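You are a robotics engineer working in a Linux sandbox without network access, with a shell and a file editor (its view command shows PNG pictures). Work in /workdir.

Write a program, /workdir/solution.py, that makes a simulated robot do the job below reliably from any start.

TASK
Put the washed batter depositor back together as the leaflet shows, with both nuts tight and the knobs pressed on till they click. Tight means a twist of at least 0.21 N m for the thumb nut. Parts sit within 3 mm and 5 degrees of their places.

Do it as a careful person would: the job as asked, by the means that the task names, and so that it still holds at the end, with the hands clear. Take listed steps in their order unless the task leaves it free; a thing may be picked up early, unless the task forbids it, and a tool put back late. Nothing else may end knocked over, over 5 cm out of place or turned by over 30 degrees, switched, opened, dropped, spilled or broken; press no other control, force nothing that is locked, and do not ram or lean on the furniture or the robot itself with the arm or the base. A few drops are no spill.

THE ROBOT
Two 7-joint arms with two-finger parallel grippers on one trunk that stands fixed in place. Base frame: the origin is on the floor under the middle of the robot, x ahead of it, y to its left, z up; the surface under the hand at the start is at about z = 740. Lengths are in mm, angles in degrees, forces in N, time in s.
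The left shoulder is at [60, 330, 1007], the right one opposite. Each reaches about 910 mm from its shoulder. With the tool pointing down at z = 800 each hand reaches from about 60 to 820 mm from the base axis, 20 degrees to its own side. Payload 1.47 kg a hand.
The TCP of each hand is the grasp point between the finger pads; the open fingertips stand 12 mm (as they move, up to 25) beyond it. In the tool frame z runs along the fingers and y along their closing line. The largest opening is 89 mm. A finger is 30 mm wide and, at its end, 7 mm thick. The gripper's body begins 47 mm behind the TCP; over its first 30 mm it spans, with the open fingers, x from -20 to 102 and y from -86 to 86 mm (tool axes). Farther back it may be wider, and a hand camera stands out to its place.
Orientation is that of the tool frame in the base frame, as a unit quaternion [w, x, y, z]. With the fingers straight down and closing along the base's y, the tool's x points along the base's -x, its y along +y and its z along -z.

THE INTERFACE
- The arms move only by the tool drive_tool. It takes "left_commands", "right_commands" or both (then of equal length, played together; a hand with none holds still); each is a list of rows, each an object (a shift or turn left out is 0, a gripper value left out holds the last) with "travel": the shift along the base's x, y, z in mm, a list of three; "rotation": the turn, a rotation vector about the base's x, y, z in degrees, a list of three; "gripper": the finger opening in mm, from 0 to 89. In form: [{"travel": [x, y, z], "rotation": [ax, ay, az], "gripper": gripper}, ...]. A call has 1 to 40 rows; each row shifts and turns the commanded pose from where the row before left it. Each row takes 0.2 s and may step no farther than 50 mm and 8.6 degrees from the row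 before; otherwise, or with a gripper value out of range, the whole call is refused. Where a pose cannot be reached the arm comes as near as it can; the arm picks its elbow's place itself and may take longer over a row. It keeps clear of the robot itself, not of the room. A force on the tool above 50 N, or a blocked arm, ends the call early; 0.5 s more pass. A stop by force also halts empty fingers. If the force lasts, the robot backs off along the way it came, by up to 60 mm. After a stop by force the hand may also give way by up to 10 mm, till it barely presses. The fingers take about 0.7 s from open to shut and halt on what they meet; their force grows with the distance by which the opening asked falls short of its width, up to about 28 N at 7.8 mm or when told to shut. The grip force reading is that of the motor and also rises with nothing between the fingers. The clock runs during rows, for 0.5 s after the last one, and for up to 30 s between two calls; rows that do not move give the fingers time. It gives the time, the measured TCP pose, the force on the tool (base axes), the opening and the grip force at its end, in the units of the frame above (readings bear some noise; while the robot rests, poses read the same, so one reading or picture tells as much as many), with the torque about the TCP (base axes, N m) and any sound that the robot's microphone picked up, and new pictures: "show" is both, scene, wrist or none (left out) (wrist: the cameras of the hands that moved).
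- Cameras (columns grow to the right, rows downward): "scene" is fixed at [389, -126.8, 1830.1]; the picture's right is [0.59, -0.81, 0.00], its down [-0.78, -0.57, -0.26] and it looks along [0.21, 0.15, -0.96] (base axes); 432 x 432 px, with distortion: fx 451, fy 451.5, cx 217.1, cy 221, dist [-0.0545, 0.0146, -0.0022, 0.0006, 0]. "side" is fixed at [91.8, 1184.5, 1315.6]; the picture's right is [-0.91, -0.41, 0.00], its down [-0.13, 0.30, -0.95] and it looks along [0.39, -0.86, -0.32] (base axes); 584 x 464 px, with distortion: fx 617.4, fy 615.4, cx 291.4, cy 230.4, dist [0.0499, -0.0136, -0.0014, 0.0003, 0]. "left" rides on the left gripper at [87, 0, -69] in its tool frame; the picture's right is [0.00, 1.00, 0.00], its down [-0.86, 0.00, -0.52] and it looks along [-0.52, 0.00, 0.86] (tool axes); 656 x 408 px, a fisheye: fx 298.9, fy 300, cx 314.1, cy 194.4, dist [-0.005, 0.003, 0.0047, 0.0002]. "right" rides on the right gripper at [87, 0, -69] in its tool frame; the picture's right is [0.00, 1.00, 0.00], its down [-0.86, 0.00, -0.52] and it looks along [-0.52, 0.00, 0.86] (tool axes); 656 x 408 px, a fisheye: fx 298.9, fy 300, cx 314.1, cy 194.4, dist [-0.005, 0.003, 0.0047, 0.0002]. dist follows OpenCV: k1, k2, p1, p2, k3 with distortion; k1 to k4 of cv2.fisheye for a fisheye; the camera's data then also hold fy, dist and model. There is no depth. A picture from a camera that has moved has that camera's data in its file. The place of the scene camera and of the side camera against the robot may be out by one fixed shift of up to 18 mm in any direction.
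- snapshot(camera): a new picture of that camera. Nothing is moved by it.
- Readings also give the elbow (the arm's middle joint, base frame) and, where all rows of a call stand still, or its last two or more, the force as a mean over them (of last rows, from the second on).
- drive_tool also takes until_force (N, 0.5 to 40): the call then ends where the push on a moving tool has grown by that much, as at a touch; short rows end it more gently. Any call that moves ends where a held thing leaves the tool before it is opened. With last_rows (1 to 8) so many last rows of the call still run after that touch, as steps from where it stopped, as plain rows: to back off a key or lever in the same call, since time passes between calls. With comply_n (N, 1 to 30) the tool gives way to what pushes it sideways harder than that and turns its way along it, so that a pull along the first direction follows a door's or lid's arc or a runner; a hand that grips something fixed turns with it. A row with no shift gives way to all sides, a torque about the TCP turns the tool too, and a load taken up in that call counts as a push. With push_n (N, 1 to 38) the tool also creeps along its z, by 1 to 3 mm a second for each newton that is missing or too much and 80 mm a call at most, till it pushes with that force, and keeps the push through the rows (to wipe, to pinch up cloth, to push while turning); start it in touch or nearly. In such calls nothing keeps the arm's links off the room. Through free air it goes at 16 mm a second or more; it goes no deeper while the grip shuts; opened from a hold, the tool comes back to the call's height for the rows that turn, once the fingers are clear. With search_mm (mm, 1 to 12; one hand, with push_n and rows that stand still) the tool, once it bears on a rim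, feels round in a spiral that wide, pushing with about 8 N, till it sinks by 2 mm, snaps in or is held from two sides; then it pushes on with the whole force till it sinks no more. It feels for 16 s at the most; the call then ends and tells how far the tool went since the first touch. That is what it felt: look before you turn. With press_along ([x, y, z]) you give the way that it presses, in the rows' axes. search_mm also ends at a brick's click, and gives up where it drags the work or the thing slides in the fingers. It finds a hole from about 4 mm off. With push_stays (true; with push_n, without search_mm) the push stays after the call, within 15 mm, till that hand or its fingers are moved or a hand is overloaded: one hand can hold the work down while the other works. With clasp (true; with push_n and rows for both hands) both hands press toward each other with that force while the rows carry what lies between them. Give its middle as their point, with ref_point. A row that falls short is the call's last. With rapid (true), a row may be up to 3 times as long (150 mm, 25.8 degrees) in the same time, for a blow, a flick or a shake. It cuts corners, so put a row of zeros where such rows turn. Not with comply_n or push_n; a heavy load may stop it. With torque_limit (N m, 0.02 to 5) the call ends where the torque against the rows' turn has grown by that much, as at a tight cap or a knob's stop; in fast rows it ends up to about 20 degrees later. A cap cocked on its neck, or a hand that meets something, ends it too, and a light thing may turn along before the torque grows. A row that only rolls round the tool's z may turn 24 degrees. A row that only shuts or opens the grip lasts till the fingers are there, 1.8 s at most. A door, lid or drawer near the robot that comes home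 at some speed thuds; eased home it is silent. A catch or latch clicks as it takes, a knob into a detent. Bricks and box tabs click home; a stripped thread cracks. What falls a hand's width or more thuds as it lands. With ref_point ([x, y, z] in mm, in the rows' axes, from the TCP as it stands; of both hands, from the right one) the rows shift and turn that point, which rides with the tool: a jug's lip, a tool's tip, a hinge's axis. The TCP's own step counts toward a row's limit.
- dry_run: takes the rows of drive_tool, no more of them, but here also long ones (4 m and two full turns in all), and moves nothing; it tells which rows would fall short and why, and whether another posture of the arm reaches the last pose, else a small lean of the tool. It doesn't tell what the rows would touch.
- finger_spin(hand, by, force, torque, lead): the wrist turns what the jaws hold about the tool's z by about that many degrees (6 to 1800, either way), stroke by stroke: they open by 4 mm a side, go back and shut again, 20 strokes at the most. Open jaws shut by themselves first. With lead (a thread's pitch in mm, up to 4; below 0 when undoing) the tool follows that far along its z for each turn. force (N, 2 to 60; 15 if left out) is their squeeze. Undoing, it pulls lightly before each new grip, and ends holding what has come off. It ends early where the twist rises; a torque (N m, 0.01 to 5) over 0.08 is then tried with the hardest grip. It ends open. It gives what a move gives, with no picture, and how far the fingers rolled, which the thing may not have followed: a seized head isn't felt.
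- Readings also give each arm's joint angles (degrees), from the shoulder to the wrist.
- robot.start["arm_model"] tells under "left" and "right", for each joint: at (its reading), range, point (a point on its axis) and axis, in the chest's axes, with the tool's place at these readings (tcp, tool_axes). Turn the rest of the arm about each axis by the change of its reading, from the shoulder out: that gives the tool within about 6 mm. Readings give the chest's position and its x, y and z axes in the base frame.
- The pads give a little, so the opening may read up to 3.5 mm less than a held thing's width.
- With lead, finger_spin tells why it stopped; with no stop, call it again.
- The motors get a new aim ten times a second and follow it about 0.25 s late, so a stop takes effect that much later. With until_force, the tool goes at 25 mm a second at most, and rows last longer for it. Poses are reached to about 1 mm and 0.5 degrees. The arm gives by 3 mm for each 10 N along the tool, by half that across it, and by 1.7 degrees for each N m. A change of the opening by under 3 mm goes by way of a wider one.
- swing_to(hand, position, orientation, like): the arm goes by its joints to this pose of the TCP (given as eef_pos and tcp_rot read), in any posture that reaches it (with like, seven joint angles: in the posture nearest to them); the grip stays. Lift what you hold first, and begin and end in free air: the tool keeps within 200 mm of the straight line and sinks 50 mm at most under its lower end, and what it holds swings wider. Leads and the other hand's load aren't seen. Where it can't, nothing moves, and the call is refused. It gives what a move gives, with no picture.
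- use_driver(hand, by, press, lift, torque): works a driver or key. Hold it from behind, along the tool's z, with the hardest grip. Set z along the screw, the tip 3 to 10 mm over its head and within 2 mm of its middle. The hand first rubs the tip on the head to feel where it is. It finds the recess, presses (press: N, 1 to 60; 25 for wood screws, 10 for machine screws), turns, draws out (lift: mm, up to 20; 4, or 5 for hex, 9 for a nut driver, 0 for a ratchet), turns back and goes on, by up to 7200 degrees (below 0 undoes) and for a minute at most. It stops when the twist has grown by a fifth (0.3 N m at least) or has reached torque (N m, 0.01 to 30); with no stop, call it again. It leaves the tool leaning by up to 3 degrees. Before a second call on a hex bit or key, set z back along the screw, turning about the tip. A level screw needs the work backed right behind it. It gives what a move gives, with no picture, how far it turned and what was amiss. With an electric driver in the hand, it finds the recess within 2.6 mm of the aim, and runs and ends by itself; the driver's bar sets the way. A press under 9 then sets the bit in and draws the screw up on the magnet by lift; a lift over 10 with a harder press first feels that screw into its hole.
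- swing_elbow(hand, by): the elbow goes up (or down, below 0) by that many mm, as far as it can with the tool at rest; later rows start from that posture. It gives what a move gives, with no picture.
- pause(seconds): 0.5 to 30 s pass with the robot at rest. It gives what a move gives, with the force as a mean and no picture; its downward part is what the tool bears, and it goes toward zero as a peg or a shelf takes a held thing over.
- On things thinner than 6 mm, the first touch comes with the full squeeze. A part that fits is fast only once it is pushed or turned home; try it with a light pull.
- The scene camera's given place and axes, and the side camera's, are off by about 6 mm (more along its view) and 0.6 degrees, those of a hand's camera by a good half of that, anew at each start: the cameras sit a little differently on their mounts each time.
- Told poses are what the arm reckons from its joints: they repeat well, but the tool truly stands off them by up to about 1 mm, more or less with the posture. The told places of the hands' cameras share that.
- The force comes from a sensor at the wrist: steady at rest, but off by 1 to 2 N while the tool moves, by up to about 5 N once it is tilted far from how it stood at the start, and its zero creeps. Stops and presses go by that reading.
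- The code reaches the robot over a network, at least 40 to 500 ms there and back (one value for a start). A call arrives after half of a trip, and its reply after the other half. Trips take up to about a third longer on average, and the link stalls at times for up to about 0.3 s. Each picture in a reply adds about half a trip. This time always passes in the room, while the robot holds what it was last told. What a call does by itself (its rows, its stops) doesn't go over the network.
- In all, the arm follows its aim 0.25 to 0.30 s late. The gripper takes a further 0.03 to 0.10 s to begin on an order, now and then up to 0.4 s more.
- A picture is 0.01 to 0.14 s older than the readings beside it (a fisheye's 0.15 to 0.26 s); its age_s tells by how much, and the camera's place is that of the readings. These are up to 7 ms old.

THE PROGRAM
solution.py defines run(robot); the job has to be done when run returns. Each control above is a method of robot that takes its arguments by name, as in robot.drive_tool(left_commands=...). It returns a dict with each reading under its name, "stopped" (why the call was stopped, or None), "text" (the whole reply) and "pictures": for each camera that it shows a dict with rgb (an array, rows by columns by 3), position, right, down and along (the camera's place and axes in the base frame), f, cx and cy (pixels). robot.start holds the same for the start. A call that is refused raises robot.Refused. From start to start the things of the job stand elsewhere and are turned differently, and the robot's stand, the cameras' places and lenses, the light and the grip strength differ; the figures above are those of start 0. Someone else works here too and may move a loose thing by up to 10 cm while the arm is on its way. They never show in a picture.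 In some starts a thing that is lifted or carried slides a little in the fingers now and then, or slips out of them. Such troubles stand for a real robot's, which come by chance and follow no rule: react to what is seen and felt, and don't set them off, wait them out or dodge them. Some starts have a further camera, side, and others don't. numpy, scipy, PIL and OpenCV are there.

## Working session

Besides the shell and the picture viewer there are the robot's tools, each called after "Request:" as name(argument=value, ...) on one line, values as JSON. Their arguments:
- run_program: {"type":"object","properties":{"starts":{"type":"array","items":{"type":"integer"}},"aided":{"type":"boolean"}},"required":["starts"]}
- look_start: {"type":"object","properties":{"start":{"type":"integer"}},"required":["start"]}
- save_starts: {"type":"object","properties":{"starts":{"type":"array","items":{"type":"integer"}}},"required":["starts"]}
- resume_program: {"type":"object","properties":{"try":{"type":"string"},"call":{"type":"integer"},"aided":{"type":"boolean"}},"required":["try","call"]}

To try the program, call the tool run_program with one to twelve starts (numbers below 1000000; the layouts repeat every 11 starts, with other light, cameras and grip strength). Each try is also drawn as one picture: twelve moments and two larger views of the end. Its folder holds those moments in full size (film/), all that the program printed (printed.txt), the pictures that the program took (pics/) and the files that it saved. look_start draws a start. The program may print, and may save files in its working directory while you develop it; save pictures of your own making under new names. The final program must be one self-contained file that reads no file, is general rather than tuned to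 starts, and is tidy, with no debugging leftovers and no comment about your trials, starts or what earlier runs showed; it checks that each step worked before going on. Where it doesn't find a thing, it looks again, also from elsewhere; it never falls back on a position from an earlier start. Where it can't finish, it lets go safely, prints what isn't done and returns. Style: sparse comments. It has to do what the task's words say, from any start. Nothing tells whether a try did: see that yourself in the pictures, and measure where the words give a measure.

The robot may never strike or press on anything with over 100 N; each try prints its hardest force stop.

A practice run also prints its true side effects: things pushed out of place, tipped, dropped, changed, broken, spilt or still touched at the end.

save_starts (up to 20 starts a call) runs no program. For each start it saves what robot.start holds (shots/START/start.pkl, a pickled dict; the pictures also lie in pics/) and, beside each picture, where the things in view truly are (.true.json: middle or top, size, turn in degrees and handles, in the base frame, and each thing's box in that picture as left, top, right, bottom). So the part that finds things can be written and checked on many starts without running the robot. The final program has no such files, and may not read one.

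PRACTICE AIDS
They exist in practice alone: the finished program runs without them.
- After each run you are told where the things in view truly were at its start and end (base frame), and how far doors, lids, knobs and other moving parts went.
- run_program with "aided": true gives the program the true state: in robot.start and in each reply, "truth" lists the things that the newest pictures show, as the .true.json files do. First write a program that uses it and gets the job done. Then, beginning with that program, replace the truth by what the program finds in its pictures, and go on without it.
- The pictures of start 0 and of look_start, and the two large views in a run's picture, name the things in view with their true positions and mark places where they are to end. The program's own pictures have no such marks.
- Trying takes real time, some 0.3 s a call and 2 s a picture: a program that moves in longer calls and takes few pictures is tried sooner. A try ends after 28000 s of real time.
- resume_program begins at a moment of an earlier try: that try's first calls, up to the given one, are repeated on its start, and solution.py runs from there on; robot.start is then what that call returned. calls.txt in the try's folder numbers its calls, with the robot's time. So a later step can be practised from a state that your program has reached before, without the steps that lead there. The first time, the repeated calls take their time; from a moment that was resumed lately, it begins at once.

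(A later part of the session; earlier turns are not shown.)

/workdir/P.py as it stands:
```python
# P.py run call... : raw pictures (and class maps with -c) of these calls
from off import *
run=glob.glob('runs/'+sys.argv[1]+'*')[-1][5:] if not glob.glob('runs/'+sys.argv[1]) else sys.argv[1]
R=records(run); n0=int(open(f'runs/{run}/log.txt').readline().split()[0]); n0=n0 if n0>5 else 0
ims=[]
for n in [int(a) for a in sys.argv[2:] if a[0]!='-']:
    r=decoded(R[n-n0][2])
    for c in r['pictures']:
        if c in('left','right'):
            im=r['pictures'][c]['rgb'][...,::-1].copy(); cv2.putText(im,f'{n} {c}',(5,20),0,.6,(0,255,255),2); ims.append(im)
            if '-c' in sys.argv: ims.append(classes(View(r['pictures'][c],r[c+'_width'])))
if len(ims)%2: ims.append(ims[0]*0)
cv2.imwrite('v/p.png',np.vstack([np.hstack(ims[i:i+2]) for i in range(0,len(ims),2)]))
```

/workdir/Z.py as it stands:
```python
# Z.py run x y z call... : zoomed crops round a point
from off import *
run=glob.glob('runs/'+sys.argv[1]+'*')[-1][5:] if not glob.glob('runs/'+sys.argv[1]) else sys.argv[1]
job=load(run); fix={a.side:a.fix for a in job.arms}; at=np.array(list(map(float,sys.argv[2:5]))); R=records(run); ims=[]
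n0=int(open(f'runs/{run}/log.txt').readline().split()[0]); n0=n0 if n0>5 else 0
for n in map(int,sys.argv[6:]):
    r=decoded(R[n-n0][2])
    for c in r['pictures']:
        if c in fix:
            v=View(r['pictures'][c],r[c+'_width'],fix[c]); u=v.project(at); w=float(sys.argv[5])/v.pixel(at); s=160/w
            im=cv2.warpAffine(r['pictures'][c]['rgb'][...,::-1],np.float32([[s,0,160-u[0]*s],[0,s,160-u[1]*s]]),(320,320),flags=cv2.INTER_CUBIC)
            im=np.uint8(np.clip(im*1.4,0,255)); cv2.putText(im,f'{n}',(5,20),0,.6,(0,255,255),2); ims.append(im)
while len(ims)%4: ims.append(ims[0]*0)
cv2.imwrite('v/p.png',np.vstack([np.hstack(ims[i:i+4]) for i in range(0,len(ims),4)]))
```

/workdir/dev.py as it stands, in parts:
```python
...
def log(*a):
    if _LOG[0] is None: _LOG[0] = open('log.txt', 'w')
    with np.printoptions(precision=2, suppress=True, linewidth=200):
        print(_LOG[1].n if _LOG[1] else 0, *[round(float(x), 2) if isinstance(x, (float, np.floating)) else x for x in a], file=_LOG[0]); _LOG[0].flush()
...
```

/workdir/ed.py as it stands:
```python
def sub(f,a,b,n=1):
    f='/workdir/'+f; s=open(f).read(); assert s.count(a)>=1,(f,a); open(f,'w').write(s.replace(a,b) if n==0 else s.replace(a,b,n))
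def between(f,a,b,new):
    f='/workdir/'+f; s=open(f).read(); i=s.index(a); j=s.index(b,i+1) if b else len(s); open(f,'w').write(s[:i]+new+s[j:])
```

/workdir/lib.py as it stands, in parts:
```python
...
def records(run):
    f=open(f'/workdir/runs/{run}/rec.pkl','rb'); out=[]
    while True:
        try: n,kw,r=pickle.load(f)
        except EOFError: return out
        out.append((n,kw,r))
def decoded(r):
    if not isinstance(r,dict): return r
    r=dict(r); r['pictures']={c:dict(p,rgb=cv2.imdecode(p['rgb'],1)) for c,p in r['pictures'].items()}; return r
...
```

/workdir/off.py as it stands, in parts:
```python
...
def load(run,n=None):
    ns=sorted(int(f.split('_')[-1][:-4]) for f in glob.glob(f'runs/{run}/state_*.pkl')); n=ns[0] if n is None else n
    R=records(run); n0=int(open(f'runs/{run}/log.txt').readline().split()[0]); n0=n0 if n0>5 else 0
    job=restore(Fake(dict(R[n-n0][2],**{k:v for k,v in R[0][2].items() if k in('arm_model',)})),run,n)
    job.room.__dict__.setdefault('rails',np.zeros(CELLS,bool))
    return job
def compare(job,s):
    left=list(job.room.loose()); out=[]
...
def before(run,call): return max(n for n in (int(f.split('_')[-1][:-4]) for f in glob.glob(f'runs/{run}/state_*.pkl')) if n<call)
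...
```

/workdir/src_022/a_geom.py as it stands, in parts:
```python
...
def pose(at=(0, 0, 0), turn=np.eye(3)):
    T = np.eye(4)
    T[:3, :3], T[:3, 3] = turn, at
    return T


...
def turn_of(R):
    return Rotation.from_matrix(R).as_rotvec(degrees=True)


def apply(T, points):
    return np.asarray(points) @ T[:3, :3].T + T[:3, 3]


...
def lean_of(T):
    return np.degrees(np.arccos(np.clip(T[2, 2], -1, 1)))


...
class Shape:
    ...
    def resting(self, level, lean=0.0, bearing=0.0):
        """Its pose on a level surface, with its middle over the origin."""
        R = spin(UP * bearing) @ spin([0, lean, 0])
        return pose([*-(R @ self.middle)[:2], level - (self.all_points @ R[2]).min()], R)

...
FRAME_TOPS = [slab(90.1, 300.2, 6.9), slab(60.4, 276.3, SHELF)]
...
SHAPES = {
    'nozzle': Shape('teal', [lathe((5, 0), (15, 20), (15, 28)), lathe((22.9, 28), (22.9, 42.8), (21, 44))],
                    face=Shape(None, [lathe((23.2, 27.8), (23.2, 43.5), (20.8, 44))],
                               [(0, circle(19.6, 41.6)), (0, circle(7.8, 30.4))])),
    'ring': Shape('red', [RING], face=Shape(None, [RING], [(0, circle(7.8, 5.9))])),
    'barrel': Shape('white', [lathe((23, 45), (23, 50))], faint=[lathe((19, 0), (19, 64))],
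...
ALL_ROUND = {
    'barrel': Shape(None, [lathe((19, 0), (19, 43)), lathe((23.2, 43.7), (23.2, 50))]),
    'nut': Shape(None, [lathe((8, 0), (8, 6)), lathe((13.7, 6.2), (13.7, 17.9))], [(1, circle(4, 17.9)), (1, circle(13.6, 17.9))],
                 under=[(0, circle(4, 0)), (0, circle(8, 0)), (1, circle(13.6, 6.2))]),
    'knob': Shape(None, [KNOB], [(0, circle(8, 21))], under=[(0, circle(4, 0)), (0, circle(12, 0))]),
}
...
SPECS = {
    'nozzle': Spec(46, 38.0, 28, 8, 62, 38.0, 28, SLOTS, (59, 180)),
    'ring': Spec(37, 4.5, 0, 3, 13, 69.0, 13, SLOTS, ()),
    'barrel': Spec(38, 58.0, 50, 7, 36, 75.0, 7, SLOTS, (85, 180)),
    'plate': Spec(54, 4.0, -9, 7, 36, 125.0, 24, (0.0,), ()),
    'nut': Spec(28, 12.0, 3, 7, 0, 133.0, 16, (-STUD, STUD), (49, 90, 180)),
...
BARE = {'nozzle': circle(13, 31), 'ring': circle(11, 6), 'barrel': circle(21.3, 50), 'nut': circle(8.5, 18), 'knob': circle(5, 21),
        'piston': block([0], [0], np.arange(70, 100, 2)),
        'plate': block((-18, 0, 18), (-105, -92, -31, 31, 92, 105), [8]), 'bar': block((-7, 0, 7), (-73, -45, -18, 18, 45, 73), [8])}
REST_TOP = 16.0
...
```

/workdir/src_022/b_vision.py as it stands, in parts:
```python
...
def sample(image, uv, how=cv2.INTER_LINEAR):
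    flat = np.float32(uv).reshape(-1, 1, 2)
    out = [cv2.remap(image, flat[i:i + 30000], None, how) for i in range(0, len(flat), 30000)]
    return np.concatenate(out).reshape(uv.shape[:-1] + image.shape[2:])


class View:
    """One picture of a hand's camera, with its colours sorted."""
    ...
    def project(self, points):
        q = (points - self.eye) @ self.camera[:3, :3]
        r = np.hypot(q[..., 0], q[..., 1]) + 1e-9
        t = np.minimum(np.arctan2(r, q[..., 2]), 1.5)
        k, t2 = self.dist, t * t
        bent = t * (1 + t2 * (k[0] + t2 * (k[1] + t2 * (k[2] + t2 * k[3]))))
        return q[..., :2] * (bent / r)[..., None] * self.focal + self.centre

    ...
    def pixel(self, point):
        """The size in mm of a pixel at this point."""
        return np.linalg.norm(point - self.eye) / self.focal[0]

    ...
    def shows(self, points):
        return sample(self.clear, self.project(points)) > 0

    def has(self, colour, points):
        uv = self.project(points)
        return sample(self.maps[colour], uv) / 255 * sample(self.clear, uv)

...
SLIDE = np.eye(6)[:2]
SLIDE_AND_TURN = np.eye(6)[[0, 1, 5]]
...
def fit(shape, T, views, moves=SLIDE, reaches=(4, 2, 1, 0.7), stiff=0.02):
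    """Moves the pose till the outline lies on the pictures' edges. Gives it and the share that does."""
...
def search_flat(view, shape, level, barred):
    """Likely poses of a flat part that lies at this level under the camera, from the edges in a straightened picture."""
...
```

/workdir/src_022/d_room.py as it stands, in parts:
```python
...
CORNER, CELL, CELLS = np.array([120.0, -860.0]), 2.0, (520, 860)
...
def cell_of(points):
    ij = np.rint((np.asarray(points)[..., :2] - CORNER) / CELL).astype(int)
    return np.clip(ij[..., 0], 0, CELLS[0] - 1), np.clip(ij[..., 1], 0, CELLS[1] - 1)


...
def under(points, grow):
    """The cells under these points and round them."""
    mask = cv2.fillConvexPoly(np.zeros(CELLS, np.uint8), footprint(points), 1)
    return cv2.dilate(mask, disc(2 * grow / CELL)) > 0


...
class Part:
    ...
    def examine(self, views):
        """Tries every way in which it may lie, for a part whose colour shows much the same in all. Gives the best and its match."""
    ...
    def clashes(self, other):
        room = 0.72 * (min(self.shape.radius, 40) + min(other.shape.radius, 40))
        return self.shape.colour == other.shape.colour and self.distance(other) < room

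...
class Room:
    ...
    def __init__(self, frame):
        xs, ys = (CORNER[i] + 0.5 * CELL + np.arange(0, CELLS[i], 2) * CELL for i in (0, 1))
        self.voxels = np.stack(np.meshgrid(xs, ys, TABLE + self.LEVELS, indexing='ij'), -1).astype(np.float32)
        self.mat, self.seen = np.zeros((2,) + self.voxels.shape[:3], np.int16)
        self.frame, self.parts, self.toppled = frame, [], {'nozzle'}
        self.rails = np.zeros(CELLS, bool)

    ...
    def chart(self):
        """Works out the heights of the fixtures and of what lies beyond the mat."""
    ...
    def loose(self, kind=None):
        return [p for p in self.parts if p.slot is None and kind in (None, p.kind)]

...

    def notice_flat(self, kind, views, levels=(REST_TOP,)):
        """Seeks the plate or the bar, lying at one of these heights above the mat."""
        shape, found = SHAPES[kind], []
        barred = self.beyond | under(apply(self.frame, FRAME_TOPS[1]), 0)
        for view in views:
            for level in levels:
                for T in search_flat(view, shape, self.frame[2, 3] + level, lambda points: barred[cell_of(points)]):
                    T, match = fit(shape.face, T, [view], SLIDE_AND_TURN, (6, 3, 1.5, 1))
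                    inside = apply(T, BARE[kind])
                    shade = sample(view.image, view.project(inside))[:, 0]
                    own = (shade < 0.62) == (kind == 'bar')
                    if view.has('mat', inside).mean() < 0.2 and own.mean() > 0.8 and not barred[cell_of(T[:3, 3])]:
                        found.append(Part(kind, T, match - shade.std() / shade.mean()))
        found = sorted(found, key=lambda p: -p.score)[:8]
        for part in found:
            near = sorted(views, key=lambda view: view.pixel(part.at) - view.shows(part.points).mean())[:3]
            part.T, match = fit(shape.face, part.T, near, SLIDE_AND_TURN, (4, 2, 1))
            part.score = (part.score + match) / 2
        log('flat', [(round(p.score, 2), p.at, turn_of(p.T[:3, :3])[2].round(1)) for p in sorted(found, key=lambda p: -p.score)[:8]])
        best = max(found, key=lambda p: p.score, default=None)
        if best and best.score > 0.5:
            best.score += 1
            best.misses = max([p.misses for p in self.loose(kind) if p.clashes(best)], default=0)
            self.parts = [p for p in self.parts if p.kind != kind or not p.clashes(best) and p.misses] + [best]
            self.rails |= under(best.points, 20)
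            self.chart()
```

View /workdir/runs/022_start46/film.png

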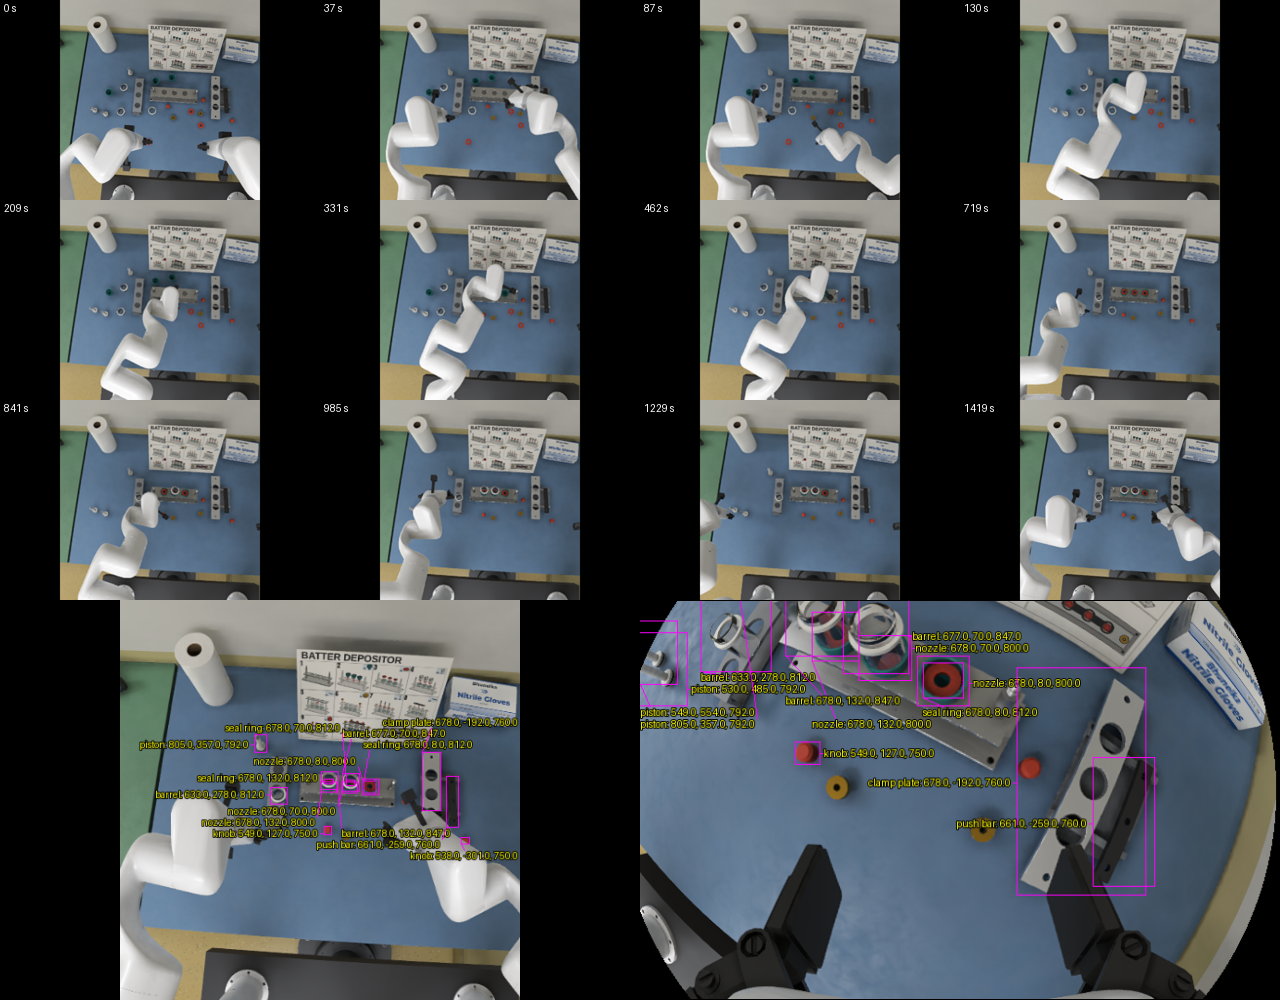

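```bash
cd /workdir && for s in 47 48 52; do echo "=== $s"; grep "DROP\|TROUBLE\|seek\|plan \|lowered\|searched\|turned\|pulled\|spun" runs/022_start$s/log.txt | cut -c1-190 | awk '/DROP|TROUBLE it slipped/{n=NR} {a[NR]=$0} END{for(i=n;i<n+34&&i<=NR;i++)print a[i]}'; done
```

```text
=== 47
411 TROUBLE it slipped from the fingers
423   seek barrel [ 653.8 -171.4] []
425   seek barrel [ 590. -242.] []
427   seek barrel [590. -52.] []
429   seek barrel [ 790. -242.] [(array([ 936.51, -659.4 ,  763.58]), 87, np.float64(1.19))]
433 TROUBLE it was not found, or there is no way to take it
441 TROUBLE it was not found, or there is no way to take it
449 TROUBLE it was not found, or there is no way to take it
457 TROUBLE it was not found, or there is no way to take it
465 TROUBLE it was not found, or there is no way to take it
473 TROUBLE it was not found, or there is no way to take it
481 TROUBLE it was not found, or there is no way to take it
489 TROUBLE it was not found, or there is no way to take it
497 TROUBLE it was not found, or there is no way to take it
505 TROUBLE it was not found, or there is no way to take it
513 TROUBLE it was not found, or there is no way to take it
521 TROUBLE it was not found, or there is no way to take it
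=== 48
916 TROUBLE it slipped from the fingers
927 plan knob [ 439.14 -110.31  750.  ] 0 right 0.44 [22.5  0. ] 35 -62.0 [-82.55   0.  ] 0 
932 plan knob [ 439.66 -110.52  750.  ] 0 right 4.22 [22.5  0. ] 35 -62.0 [-82.55   0.  ] 0 
947   lowered [ 0.77  0.11 -1.06] [1.4 0.  2.5]
950 plan knob [ 632.34 -206.05  750.  ] 0 right 14.65 [-82.5 -12. ] 35 0.0 [-90.05 -12.  ] 0 
955 plan knob [ 632.37 -205.81  750.  ] 0 right 7.65 [105.  18.] 35 0.0 [-45.05  18.  ] 0 
974   lowered [ 0.14  0.4  -1.58] [1.1 0.5 2.1]
983 TROUBLE it was not found, or there is no way to take it
991 TROUBLE it was not found, or there is no way to take it
999 TROUBLE it was not found, or there is no way to take it
1007 TROUBLE it was not found, or there is no way to take it
1015 TROUBLE it was not found, or there is no way to take it
1023 TROUBLE it was not found, or there is no way to take it
1031 TROUBLE it was not found, or there is no way to take it
1039 TROUBLE it was not found, or there is no way to take it
1047 TROUBLE it was not found, or there is no way to take it
1055 TROUBLE it was not found, or there is no way to take it
1063 TROUBLE it was not found, or there is no way to take it
1071 TROUBLE it was not found, or there is no way to take it
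1079 TROUBLE it was not found, or there is no way to take it
=== 52
580 TROUBLE it slipped from the fingers
588   seek nut [678.4 -51. ] [(array([662.94, -59.98, 882.08]), 0, np.float64(1.87))]
588 plan nut [662.94 -59.98 882.08] 0 right 2.03 [22.5  0. ] 39 -122.0 [127.46   0.  ] 0 
592 plan nut [665.36 -59.44 882.08] 0 right 5.89 [22.5  0. ] 39 -122.0 [127.46   0.  ] 0 
613   lowered [-0.19  0.61 -6.38] [ 0.4 -0.2 -0.1]
614   turned [ -0.89   1.51 -11.88] [0.16 0.1  0.  ]
615   pulled [-0.89  1.31 -6.58] [ 0.5  3.1 -1.5]
621   lowered [ 0.11  0.01 -6.58] [ 0.6 -0.1  0.1]
622   turned [ -0.89   1.41 -10.28] [0.09 0.16 0.  ]
623   pulled [-0.79  1.21 -5.48] [-1.2  1.4 -1.4]
636   lowered [ 0.31 -0.19 -6.08] [ 0.5 -0.4 -0.3]
637   turned [-0.99  1.21 -9.48] [0.15 0.16 0.  ]
638   pulled [-0.79  1.31 -4.28] [-1.9  2.2 -1.3]
639 TROUBLE it does not go into its place
649 plan nut [521.08 -49.71 749.08] 0 right 0.96 [-75.   0.] 39 -122.0 [127.46   0.  ] 0 
652 plan nut [521.53 -50.97 749.08] 0 right 4.96 [-75.   0.] 39 -122.0 [127.46   0.  ] 0 
672   lowered [ 0.26  0.39 -5.92] [ 0.6 -0.1  0.2]
673   turned [ 0.36 -0.11 -6.32] [-0.03  0.11  0.05]
674   pulled [ 0.16  0.49 -1.22] [ 0.9  0.  -0.2]
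686   lowered [-0.45  0.06 -5.48] [ 0.5 -0.1 -0.2]
687   turned [ -1.15   1.56 -14.08] [0.15 0.13 0.  ]
688   pulled [-1.35  1.66 -9.58] [-1.   3.3 -1.7]
699   lowered [ 0.35 -0.24 -6.58] [ 0.4  0.  -0.2]
700   turned [ -1.25   1.76 -13.78] [0.1  0.14 0.  ]
701   pulled [-1.05  1.76 -8.58] [-0.8  2.9 -1.8]
702 TROUBLE it does not go into its place
711 plan nut [489.75 -69.08 749.08] 0 right 0.96 [-75.   0.] 39 -122.0 [127.46   0.  ] 0 
714 plan nut [490.29 -71.33 749.08] 0 right 4.96 [-75.   0.] 39 -122.0 [127.46   0.  ] 0 
733   lowered [ 0.34  0.12 -6.39] [ 0.3 -0.2  0.1]
734   turned [ 0.74  0.22 -5.79] [0.05 0.03 0.02]
735   pulled [ 0.14 -0.18 -0.49] [ 0.6 -0.4 -0.5]
745   lowered [ 0.04  0.22 -6.59] [0.5 0.  0.1]
746   turned [ 0.44  0.02 -5.99] [0.02 0.   0.03]
747   pulled [ 0.04 -0.18 -1.29] [ 0.5 -0.3 -0.2]
```

```bash
cd /workdir && ./C 022_start52 578 596 | cut -c1-200; ./C 022_start52 640 656 | cut -c1-200;  grep "lowered\|turned\|pulled" runs/022_start52/log.txt | sed -n 11,14p; grep -h -B1 -A1 "turned" runs/021_start3[345]/log.txt | grep -v drive; grep -h -B3 "turned" runs/021_start3[345]/log.txt | grep lowered
```

```text
578     drive r 2 {'show': 'wrist'} [457.6, -193.9, 764.9] F [0.5, -0.1, 2.4] w 27.1 18.6 E -279  
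578   in hand [0.06 0.06 0.15] 1.5 0.49
579     drive r 4 {'until_force': 15} [457.6, -194.7, 794.9] F [0.3, -0.4, -0.5] w 27.1 18.5 E -290  
580 DROP nut 25
580     drive r 30  [678.4, -51.0, 939.9] F [0.2, -0.3, 0.1] w 18.9 0.0 E -244 INJECTED: the held thing left the tool 
580 TROUBLE it slipped from the fingers
581     pause r 0 {'seconds': 2} [678.4, -51.0, 939.9] F [0.1, -0.2, 0.2] w 18.9 0.1 E -244  
582     drive r 1  [678.4, -51.0, 939.9] F [0.4, -0.3, 0.2] w 26.9 0.1 E -244  
583     drive r 1 {'until_force': 15} [678.4, -50.8, 950.9] F [0.0, -0.7, 0.3] w 26.9 0.0 E -243  
584     drive r 2 {'show': 'wrist'} [678.5, -51.0, 950.6] F [0.2, -0.7, 0.1] w 26.9 0.1 E -243  
585     drive r 16  [641.6, -68.4, 950.3] F [0.7, -0.4, 0.4] w 26.9 0.3 E -279  
586     drive r 1  [641.7, -68.3, 950.3] F [0.5, -0.4, 0.4] w 88.8 0.0 E -279  
587     drive r 3  [641.6, -66.7, 975.2] F [0.6, -0.6, 0.1] w 88.8 0.0 E -282  
588     drive r 2 {'show': 'wrist'} [641.7, -66.8, 975.0] F [0.5, -0.5, 0.3] w 88.8 0.0 E -282  
588   in slot nut [ 0.85 -0.01 -0.61] 0.23 0.24
588   seek nut [678.4 -51. ] [(array([662.94, -59.98, 882.08]), 0, np.float64(1.87))]
588 CHECKPOINT nut 1 1314.2
588 plan nut [662.94 -59.98 882.08] 0 right 2.03 [22.5  0. ] 39 -122.0 [127.46   0.  ] 0 
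589     drive r 6  [662.7, -60.2, 975.0] F [0.5, -0.4, 0.1] w 88.8 0.0 E -235  
590     drive r 1  [662.7, -60.2, 975.1] F [0.5, -0.4, 0.2] w 38.9 0.1 E -235  
591     drive r 3  [663.3, -60.1, 997.7] F [0.6, -0.4, 0.4] w 38.9 0.0 E -234  
592     drive r 2 {'show': 'wrist'} [663.3, -60.1, 997.5] F [0.5, -0.3, 0.3] w 38.9 0.1 E -234  
592   sight 1 [665.36 -59.44 873.08] 0.47 free [663.62 -59.52 870.11] 1.79 0.58
592 plan nut [665.36 -59.44 882.08] 0 right 5.89 [22.5  0. ] 39 -122.0 [127.46   0.  ] 0 
593     drive r 4  [665.3, -59.2, 927.1] F [0.3, -0.2, 0.7] w 38.9 0.0 E -235  
594     drive r 2 {'show': 'wrist'} [665.3, -59.2, 927.4] F [0.3, -0.3, 0.4] w 38.9 0.2 E -235  
594   sight 2 [665.97 -59.23 873.08] 0.29 free [662.29 -59.7  868.66] 3.61 0.51
595     drive r 2  [663.0, -60.7, 922.1] F [0.5, -0.3, 0.4] w 38.9 0.0 E -237  
596     drive r 2  [662.6, -58.9, 923.4] F [0.3, -0.5, 0.6] w 38.9 0.0 E -236  
640     pause r 0 {'seconds': 2} [678.9, -54.1, 950.1] F [0.7, -0.4, -0.5] w 27.6 19.3 E -195  
641     drive r 5 {'until_force': 20} [678.7, -54.7, 974.8] F [0.5, -0.3, -0.2] w 27.6 18.5 E -198  
642     drive r 10  [519.6, -49.7, 813.3] F [0.3, -0.2, -0.3] w 27.6 19.5 E -191  
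643     drive r 3  [520.8, -49.6, 799.8] F [0.7, -0.4, -0.2] w 27.6 19.3 E -185  
644     drive r 2 {'show': 'wrist'} [520.8, -49.6, 799.9] F [0.7, -0.2, -0.1] w 27.6 18.9 E -185  
644   in hand [ 0.03 -0.07 -0.43] -0.63 0.49
645     drive r 3 {'until_force': 4} [520.9, -50.0, 789.4] F [0.6, -0.2, 0.1] w 27.6 19.1 E -180  
646     drive r 17 {'until_force': 3} [521.0, -49.4, 768.0] F [0.4, -0.3, -0.2] w 27.6 19.1 E -174  
647     drive r 1  [521.0, -49.4, 768.0] F [0.3, -0.3, 0.7] w 35.2 0.1 E -174  
648     drive r 4  [520.7, -49.2, 812.3] F [0.9, -0.1, 0.5] w 35.2 0.1 E -189  
649     drive r 2 {'show': 'wrist'} [520.8, -49.4, 811.8] F [0.8, -0.4, 0.3] w 35.2 0.1 E -188  
649 CHECKPOINT nut 1 1436.9
649 plan nut [521.08 -49.71 749.08] 0 right 0.96 [-75.   0.] 39 -122.0 [127.46   0.  ] 0 
650     drive r 1  [520.8, -49.4, 811.9] F [0.5, -0.3, 0.5] w 39.1 0.1 E -188  
651     drive r 4  [521.1, -50.2, 865.3] F [0.6, -0.1, 0.1] w 39.1 0.0 E -209  
652     drive r 2 {'show': 'wrist'} [521.0, -50.2, 865.0] F [0.7, -0.1, 0.5] w 39.1 0.1 E -209  
652   sight 1 [521.53 -50.97 740.08] 0.38 free [521.11 -49.72 734.36] 2.09 0.81
652 plan nut [521.53 -50.97 749.08] 0 right 4.96 [-75.   0.] 39 -122.0 [127.46   0.  ] 0 
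653     drive r 4  [521.9, -50.7, 794.0] F [0.7, -0.3, 0.5] w 39.1 0.1 E -185  
654     drive r 2 {'show': 'wrist'} [521.9, -50.6, 794.2] F [0.6, -0.5, 0.8] w 39.1 0.0 E -185  
654   sight 2 [521.77 -52.39 740.08] 0.31 free [520.87 -49.2  734.17] 0.71 0.74
655     drive r 2  [520.8, -49.0, 788.0] F [0.4, -0.4, 0.3] w 39.1 0.1 E -184  
656     drive r 5 {'until_force': 5} [520.1, -49.4, 767.5] F [0.6, -0.3, 0.5] w 39.1 0.0 E -176  
555   lowered [0.42 0.39 0.64] [2.9 1.2 0. ]
556   turned [0.32 0.29 8.44] [0.04 0.   0.01]
557   pulled [0.32 0.39 8.34] [1.  0.4 0.4]
613   lowered [-0.19  0.61 -6.38] [ 0.4 -0.2 -0.1]
427   turned [0.22 0.03 8.22] [ 0.06  0.05 -0.01]
--
458   turned [ 0.4  -0.6   6.71] [-0.01  0.11  0.03]
--
440   turned [-0.06 -0.2   8.61] [-0.06  0.    0.02]
--
475   turned [ 0.12 -0.62  6.65] [-0.05  0.11  0.02]
--
386   turned [ 0.91 -0.53  8.22] [-0.04  0.04  0.02]
--
419   turned [ 0.19 -0.23  6.86] [-0.16  0.05  0.02]
426   lowered [-0.18  0.53  0.42] [ 0.2 -0.1  1.7]
457   lowered [ 0.1  -0.2  -0.89] [ 0.1 -0.1 -0.1]
439   lowered [ 0.14 -0.1   0.81] [-0.6  0.5  0.3]
474   lowered [ 0.32 -1.02 -0.65] [1.7 0.1 0.2]
385   lowered [ 0.71 -0.33  0.42] [0.5 0.8 0.4]
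418   lowered [ 0.29 -0.53 -0.24] [ 0.3 -0.3  0.4]
```

```bash
cd /workdir && python3 Z.py 022_start52 521 -49.5 750 28 649 652 654 588 && cat > w22.py <<'E'
from off import *
run='022_start52'; job=load(run,649); fx={a.side:a.fix for a in job.arms}; R=records(run)
def V(n,side='right'): r=decoded(R[n][2]); return View(r['pictures'][side],r[side+'_width'],fx[side])
p=job.room.loose('nut')[0]; print(p.at)
for ns in ([649],[652],[654],[652,654]):
    views=[V(n) for n in ns]; ray=p.at-views[0].eye; out=[]
    for lean in (0,180):
        rest=p.shape.resting(740,lean,0); at=p.at+ray*(apply(rest,p.shape.middle)-p.at)[2]/ray[2]
        T,m=fit(ALL_ROUND['nut'],pose(at*[1,1,0])@rest,views,SLIDE,stiff=.05); out.append((lean,T[:3,3].round(1),round(m,2)))
    T,m=p.examine(views); print(ns,round(views[0].pixel(p.at),2),out,'examine',lean_of(T),m)
E
python3 w22.py
```

```text
[521.08 -49.71 749.08]
[649] 0.49 [(0, array([521.7, -52. , 740. ]), np.float64(0.24)), (180, array([520.9, -49.1, 758. ]), np.float64(0.58))] examine 180.0 0.5305943503582708
[652] 0.65 [(0, array([521.8, -51.1, 740. ]), np.float64(0.38)), (180, array([520.9, -49. , 758. ]), np.float64(0.58))] examine 180.0 0.5174136985566278
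[654] 0.45 [(0, array([522.1, -52.4, 740. ]), np.float64(0.26)), (180, array([520.6, -48.7, 758. ]), np.float64(0.51))] examine 180.0 0.4553908855297417
[652, 654] 0.65 [(0, array([521.7, -52.3, 740. ]), np.float64(0.31)), (180, array([520.7, -48.9, 758. ]), np.float64(0.53))] examine 180.0 0.45230236203535074
```

View /workdir/v/p.png

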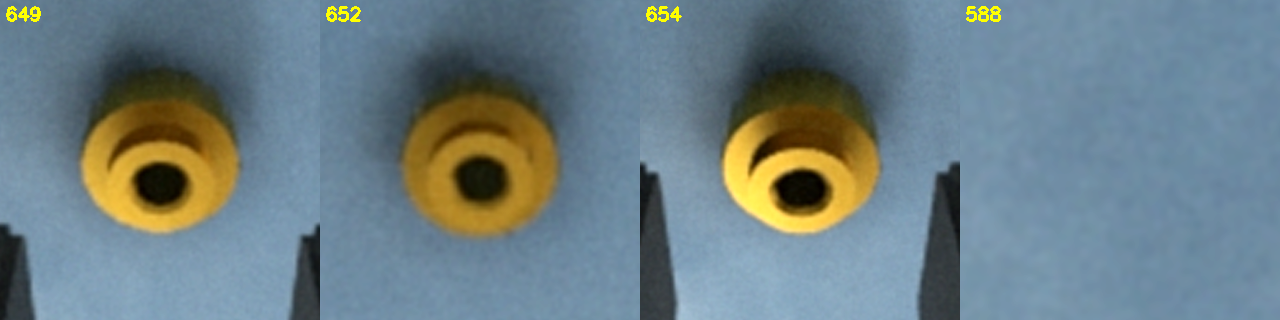

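```bash
cd /workdir && for s in 44 49 54; do echo "=== $s"; grep "DROP\|TROUBLE\|seek\|plan \|flat" runs/022_start$s/log.txt | cut -c1-170 | awk '/DROP plate/{n=NR} {a[NR]=$0} END{for(i=n;i<n+14&&i<=NR;i++)print a[i]}'; done; cat mont.py
```

```text
=== 44
401 DROP plate 14
401 TROUBLE it slipped from the fingers
411   seek plate [678.7  16.2] []
413 flat [(np.float64(0.0), array([748.66, -22.57, 748.89]), np.float64(168.8))]
413   seek plate [590.  96.] []
415 flat [(np.float64(0.2), array([939.42, 275.34, 748.89]), np.float64(120.9)), (np.float64(0.11), array([940.85, 271.15, 764.89]), np.float64(120.2)), (np.float64(-0.0)
415   seek plate [790.  96.] []
421 flat [(np.float64(0.19), array([940.3 , 275.5 , 748.89]), np.float64(121.0)), (np.float64(0.09), array([940.48, 270.66, 764.89]), np.float64(120.2)), (np.float64(0.01
421   seek plate [590. -94.] []
423 flat [(np.float64(0.2), array([940.47, 275.61, 748.89]), np.float64(120.9)), (np.float64(0.11), array([940.08, 269.93, 764.89]), np.float64(120.6))]
423   seek plate [790. -94.] []
428 flat [(np.float64(0.33), array([663.08, 238.39, 764.89]), np.float64(90.0)), (np.float64(0.22), array([665.15, 237.45, 748.89]), np.float64(89.9))]
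428   seek plate [590. 286.] []
433 flat [(np.float64(0.33), array([663.  , 238.32, 764.89]), np.float64(90.0)), (np.float64(0.19), array([664.5 , 237.58, 748.89]), np.float64(89.8))]
=== 49
375 DROP plate 11
375 TROUBLE it slipped from the fingers
385   seek plate [677.3 108.6] []
387 flat [(np.float64(0.58), array([605.87,  42.66, 764.44]), np.float64(9.7)), (np.float64(0.5), array([605.87,  42.67, 764.44]), np.float64(9.7)), (np.float64(0.4), arr
387   seek plate [590. 200.] [(array([605.87,  42.66, 764.44]), 0, np.float64(1.58))]
398 TROUBLE it was not found, or there is no way to take it
411 TROUBLE it was not found, or there is no way to take it
424 TROUBLE it was not found, or there is no way to take it
437 TROUBLE it was not found, or there is no way to take it
450 TROUBLE it was not found, or there is no way to take it
463 TROUBLE it was not found, or there is no way to take it
476 TROUBLE it was not found, or there is no way to take it
489 TROUBLE it was not found, or there is no way to take it
502 TROUBLE it was not found, or there is no way to take it
=== 54
451 DROP plate 9
451 TROUBLE it slipped from the fingers
461   seek plate [677.2  36. ] []
467 flat []
467   seek plate [590. -42.] []
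469 flat []
469   seek plate [790. -42.] []
474 flat [(np.float64(0.28), array([675.29, 305.71, 748.85]), np.float64(90.0))]
474   seek plate [590. 148.] []
476 flat [(np.float64(0.28), array([674.53, 305.72, 748.85]), np.float64(89.9))]
476   seek plate [790. 148.] []
481 flat [(np.float64(0.29), array([673.82, 305.72, 748.85]), np.float64(89.9))]
481   seek plate [ 590. -232.] []
486   seek plate [400. -42.] [(array([678.03,  68.49, 879.59]), 0, 2.0)]
import cv2,numpy as np
def mont(ims,cols,path,s=1.0,gain=1.0,labels=None):
    ims=[cv2.convertScaleAbs(cv2.resize(i,None,fx=s,fy=s,interpolation=cv2.INTER_CUBIC if s>=1 else cv2.INTER_AREA),alpha=gain) for i in ims]
    H=max(i.shape[0] for i in ims); W=max(i.shape[1] for i in ims)
    o=np.zeros((H*((len(ims)+cols-1)//cols),W*cols,3),np.uint8)
    for k,i in enumerate(ims):
        r,c=divmod(k,cols); o[r*H:r*H+i.shape[0],c*W:c*W+i.shape[1]]=i
        cv2.putText(o,str(labels[k] if labels else k),(c*W+4,r*H+16),0,.55,(0,255,255),1)
    cv2.imwrite(path,o)
```

```bash
cd /workdir && python3 P.py 022_start44 411 413 && cp v/p.png v/p1.png && python3 P.py 022_start49 385 387 && cp v/p.png v/p2.png && python3 P.py 022_start54 461 467 && python3 -c "
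import cv2,numpy as np
cv2.imwrite('v/p.png',np.vstack([cv2.imread('v/'+f) for f in ('p1.png','p2.png','p.png')]))"
```

```text
(no output)
```

View /workdir/v/p.png

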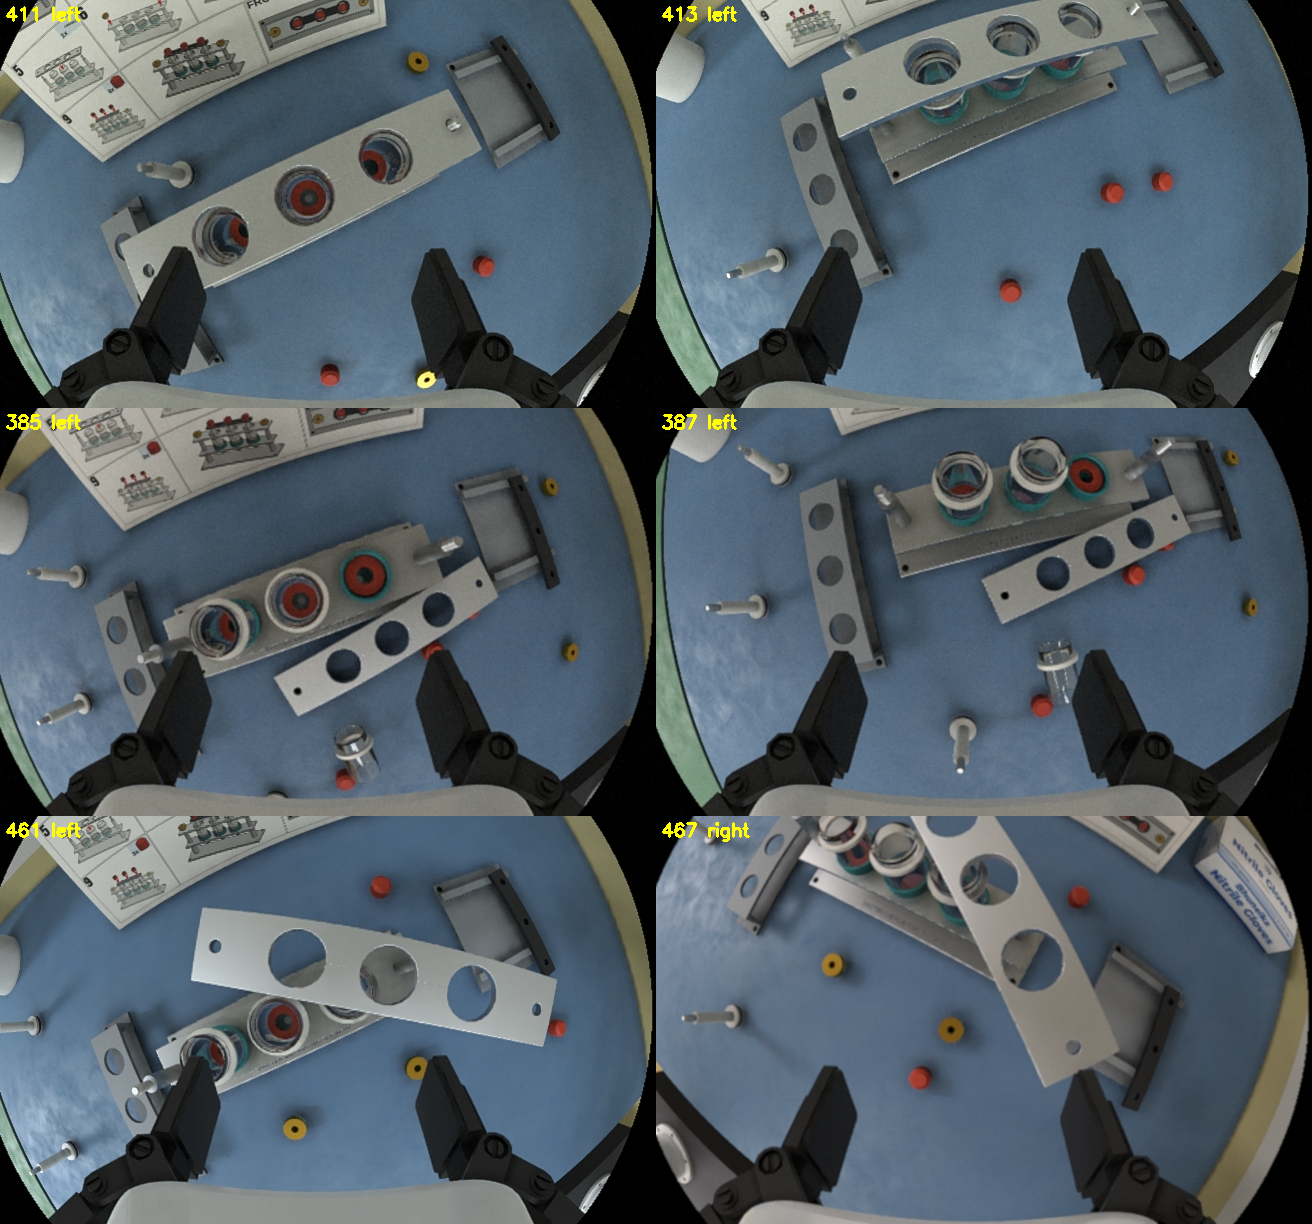

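```bash
cd /workdir && grep -h -A3 "grip plate" runs/021_start3[345]/log.txt | cut -c1-150; python3 - <<'E'
from ed import *
between('src/d_room.py',"    def notice_flat(",None,'''    def notice_flat(self, kind, views):
        """Seeks the plate or the bar: on its rest, or if it has fallen at any height and askew."""
        shape, found, astray = SHAPES[kind], [], kind in self.toppled
        barred = self.beyond | (under(apply(self.frame, FRAME_TOPS[1]), 0) & (not astray))
        moves, reaches = (np.eye(6), (8, 6, 4, 2, 1)) if astray else (SLIDE_AND_TURN, (4, 2, 1))
        for view in views[-1:] if astray else views:
            for level in np.arange(0, shape.height + SPECS[kind].seat + 30, REST_TOP) if astray else [REST_TOP]:
                for T in search_flat(view, shape, self.frame[2, 3] + level, lambda points: barred[cell_of(points)]):
                    T, match = fit(shape.face, T, [view], moves, (6, 3, 1.5, 1), 0.1 if astray else 0.02)
                    inside = apply(T, BARE[kind])
                    inside = inside[view.shows(inside)]
                    if len(inside) > 8 and view.has('mat', inside).mean() < 0.2 and not barred[cell_of(T[:3, 3])]:
                        shade = sample(view.image, view.project(inside))[:, 0]
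                        if ((shade < 0.62) == (kind == 'bar')).mean() > 0.8:
                            found.append(Part(kind, T, match - shade.std() / shade.mean()))
        found = sorted(found, key=lambda p: -p.score)[:8]
        for part in found:
            near = sorted(views, key=lambda view: view.pixel(part.at) - view.shows(part.points).mean())[:3]
            part.T, match = fit(shape.face, part.T, near, moves, reaches)
            part.score = (part.score + match) / 2
        log('flat', [(round(p.score, 2), p.at, turn_of(p.T[:3, :3]).round(1)) for p in sorted(found, key=lambda p: -p.score)[:4]])
        best = max(found, key=lambda p: p.score, default=None)
        if best and best.score > 0.5:
            best.score += 1
            best.misses = max([p.misses for p in self.loose(kind) if p.clashes(best)], default=0)
            self.parts = [p for p in self.parts if p.kind != kind or not p.clashes(best) and p.misses] + [best]
            if not astray:
                self.rests[kind] = best.T
                self.rails |= under(best.points, 20)
            self.chart()
''')
sub('src/d_room.py',"        self.rails = np.zeros(CELLS, bool)","        self.rails, self.rests = np.zeros(CELLS, bool), {}")
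sub('off.py',"    return job\n","    job.room.__dict__.setdefault('rests',{})\n    return job\n")
E
cat > w23.py <<'E'
from off import *
for run,kind,ns in (('022_start44','plate',(411,413,415,421)),('022_start49','plate',(385,387)),('022_start54','plate',(461,467,469,474)),('022_start50','bar',(690,692))):
    job=load(run,before(run,ns[0])); fx={a.side:a.fix for a in job.arms}; R=records(run); room=job.room
    def V(n):
        r=decoded(R[n][2]); side=[c for c in r['pictures']][0]; return View(r['pictures'][side],r[side+'_width'],fx[side])
    vs=[V(n) for n in ns]; room.toppled.add(kind); print(run)
    for i in range(1,len(vs)+1):
        room.parts=[p for p in room.parts if p.kind!=kind]
        t=time.time(); room.notice_flat(kind,vs[max(0,i-3):i]); print('   ',round(time.time()-t))
E
python3 w23.py | sed 's/np.float64//g;s/array//g' | cut -c1-260
```

```text
362   grip plate 54.1 23.5 [0.13 0.39 0.21]
363     drive r 2 {'show': 'wrist'} [673.8, -242.1, 774.9] F [0.8, -0.7, -0.3] w 54.1 23.4 E -281  
363   in hand [ 0.11 -0.16 -0.13] -0.07 0.77
364     drive r 4 {'until_force': 15} [673.4, -242.4, 804.3] F [0.5, -0.6, -2.6] w 54.1 23.4 E -284  
--
395   grip plate 54.1 23.9 [-0.13  0.11  0.09]
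396     drive r 2 {'show': 'wrist'} [674.2, -141.3, 775.5] F [-0.3, 0.5, 1.4] w 54.1 24.2 E -240  
396   in hand [ 0.38 -0.22 -0.3 ] -0.34 0.78
397     drive r 4 {'until_force': 15} [674.3, -141.3, 805.8] F [0.3, -0.5, -1.8] w 54.1 24.1 E -250  
--
335   grip plate 53.9 23.1 [-0.12  0.19 -0.47]
336     drive r 2 {'show': 'wrist'} [674.0, -191.2, 774.6] F [-0.8, -0.4, 0.8] w 53.9 23.6 E -231  
336   in hand [-0.02 -0.22 -0.41] -0.57 0.78
337     drive r 4 {'until_force': 15} [674.3, -192.4, 804.7] F [-0.3, 0.3, -2.8] w 53.9 23.4 E -236  
022_start44
flat [((0.79), ([679.32,  19.91, 884.94]), ([ 5.3,  5.3, -0.7])), ((0.69), ([679.31,  19.9 , 884.99]), ([  8.4,  -8.4, 179. ])), ((0.51), ([679.32,  19.92, 884.92]), ([ 5.3,  5.3, -0.7])), ((0.33), ([678.02, -41.49, 883.89]), ([ 3.9,  9.1, -0.7]))]
    4
flat [((0.85), ([679.35,  19.72, 884.94]), ([  9.2,  -8.5, 179. ])), ((0.73), ([679.35,  19.72, 884.94]), ([  9.3,  -8.5, 179. ])), ((0.45), ([676.45, 257.84, 745.82]), ([ 3.3,  0.5, 90.8])), ((0.43), ([655.09, 241.34, 782.79]), ([-10.7,   9.8,  89. ]))]
    4
flat [((0.7), ([679.2 ,  19.75, 885.38]), ([ 5.4,  6.1, -0.6])), ((0.19), ([684.17,  18.36, 872.46]), ([ -6.3,   2.9, 174.6])), ((0.12), ([691.83,  18.59, 808.22]), ([-13.9,  -4. , 172.4])), ((0.08), ([692.86,  18.43, 809.15]), ([ -6.5,  -4.7, 172.5]))]
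    4
flat [((0.57), ([680.5 ,  19.52, 886.44]), ([ -14.7,    7.9, -179.1])), ((0.55), ([680.55,  19.5 , 886.44]), ([ -15.2,    8. , -179.1])), ((0.09), ([662.69,  17.91, 874.7 ]), ([-1.1,  3.9, 10.8])), ((0.07), ([649.56,   7.88, 829.6 ]), ([-1.6, 13.6, -0.2]))]
    4
022_start49
flat [((0.9), ([604.89,  42.39, 759.29]), ([-5.1,  1.2, 10.3])), ((0.9), ([604.88,  42.41, 759.28]), ([-5.1,  1.2, 10.3])), ((0.89), ([604.88,  42.41, 759.27]), ([-5.1,  1.2, 10.3])), ((0.61), ([604.86,  42.42, 759.36]), ([-5. ,  0.6, 10.3]))]
    4
flat [((0.93), ([605.72,  42.54, 760.47]), ([-4.9,  3.5, 10.1])), ((0.93), ([605.72,  42.54, 760.47]), ([-4.9,  3.5, 10.1])), ((0.92), ([605.72,  42.55, 760.48]), ([-4.9,  3.5, 10.1])), ((0.69), ([605.71,  42.55, 760.51]), ([-4.9,  3.3, 10.1]))]
    5
022_start54
flat [((0.96), ([674.17, -13.87, 892.45]), ([ -8.3,   8.6, 144.1])), ((0.96), ([674.17, -13.87, 892.45]), ([ -8.3,   8.6, 144.1])), ((0.96), ([674.17, -13.87, 892.45]), ([ -8.3,   8.6, 144.1])), ((0.33), ([637.98, -64.01, 886.88]), ([ -7.9,  -7.5, 143.9]))]
    4
flat [((0.7), ([674.34, -14.29, 892.9 ]), ([ -6.7,   8. , 144.4])), ((0.7), ([674.34, -14.29, 892.9 ]), ([ -6.8,   8. , 144.4])), ((0.69), ([674.34, -14.29, 892.9 ]), ([ -6.8,   8. , 144.4])), ((0.39), ([638.33, -64.42, 897.89]), ([ -6.6,   8.5, 144.4]))]
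    4
flat [((0.31), ([878.93,   6.11, 879.61]), ([-0.9, -5.9, -0.5])), ((0.28), ([875.32,   3.2 , 891.76]), ([ 0.3,  5.8, -0.1])), ((0.19), ([683.39,  65.38, 831.38]), ([ 2.3, -6.7,  0.7])), ((0.19), ([884.29,  -1.33, 860.12]), ([-1.2,  9.9, -0.7]))]
    5
flat [((0.64), ([675.  , -15.26, 893.46]), ([ -8.4,   7.6, 144. ])), ((0.57), ([674.81, -15.27, 894.46]), ([ -5.4,   5.9, 144.4])), ((0.46), ([676.25, 308.04, 738.71]), ([ 16.5, -17.9,  88.5])), ((0.42), ([656.93, 292.7 , 780.12]), ([-10.6,   9.6,  89.2]))]
    5
022_start50
flat [((0.77), ([ 621.7 , -357.42,  761.02]), ([ -0.7,   1.8, 101.3])), ((0.77), ([ 621.71, -357.41,  760.95]), ([ -0.7,   1.7, 101.3])), ((0.75), ([ 621.7 , -357.42,  760.83]), ([ -0.9,   1.8, 101.3])), ((0.4), ([ 615.06, -360.23,  806.65]), ([-18.2, -27.4,  
    5
flat [((0.78), ([ 621.76, -357.49,  760.13]), ([ -3. ,   2.5, 101.2])), ((0.77), ([ 621.73, -357.45,  760.25]), ([ -2.1,   1.9, 101.3])), ((0.77), ([ 621.72, -357.45,  760.21]), ([ -2.1,   1.8, 101.3])), ((0.6), ([ 621.73, -357.45,  760.41]), ([ -1.8,   1.8, 1
    5
```

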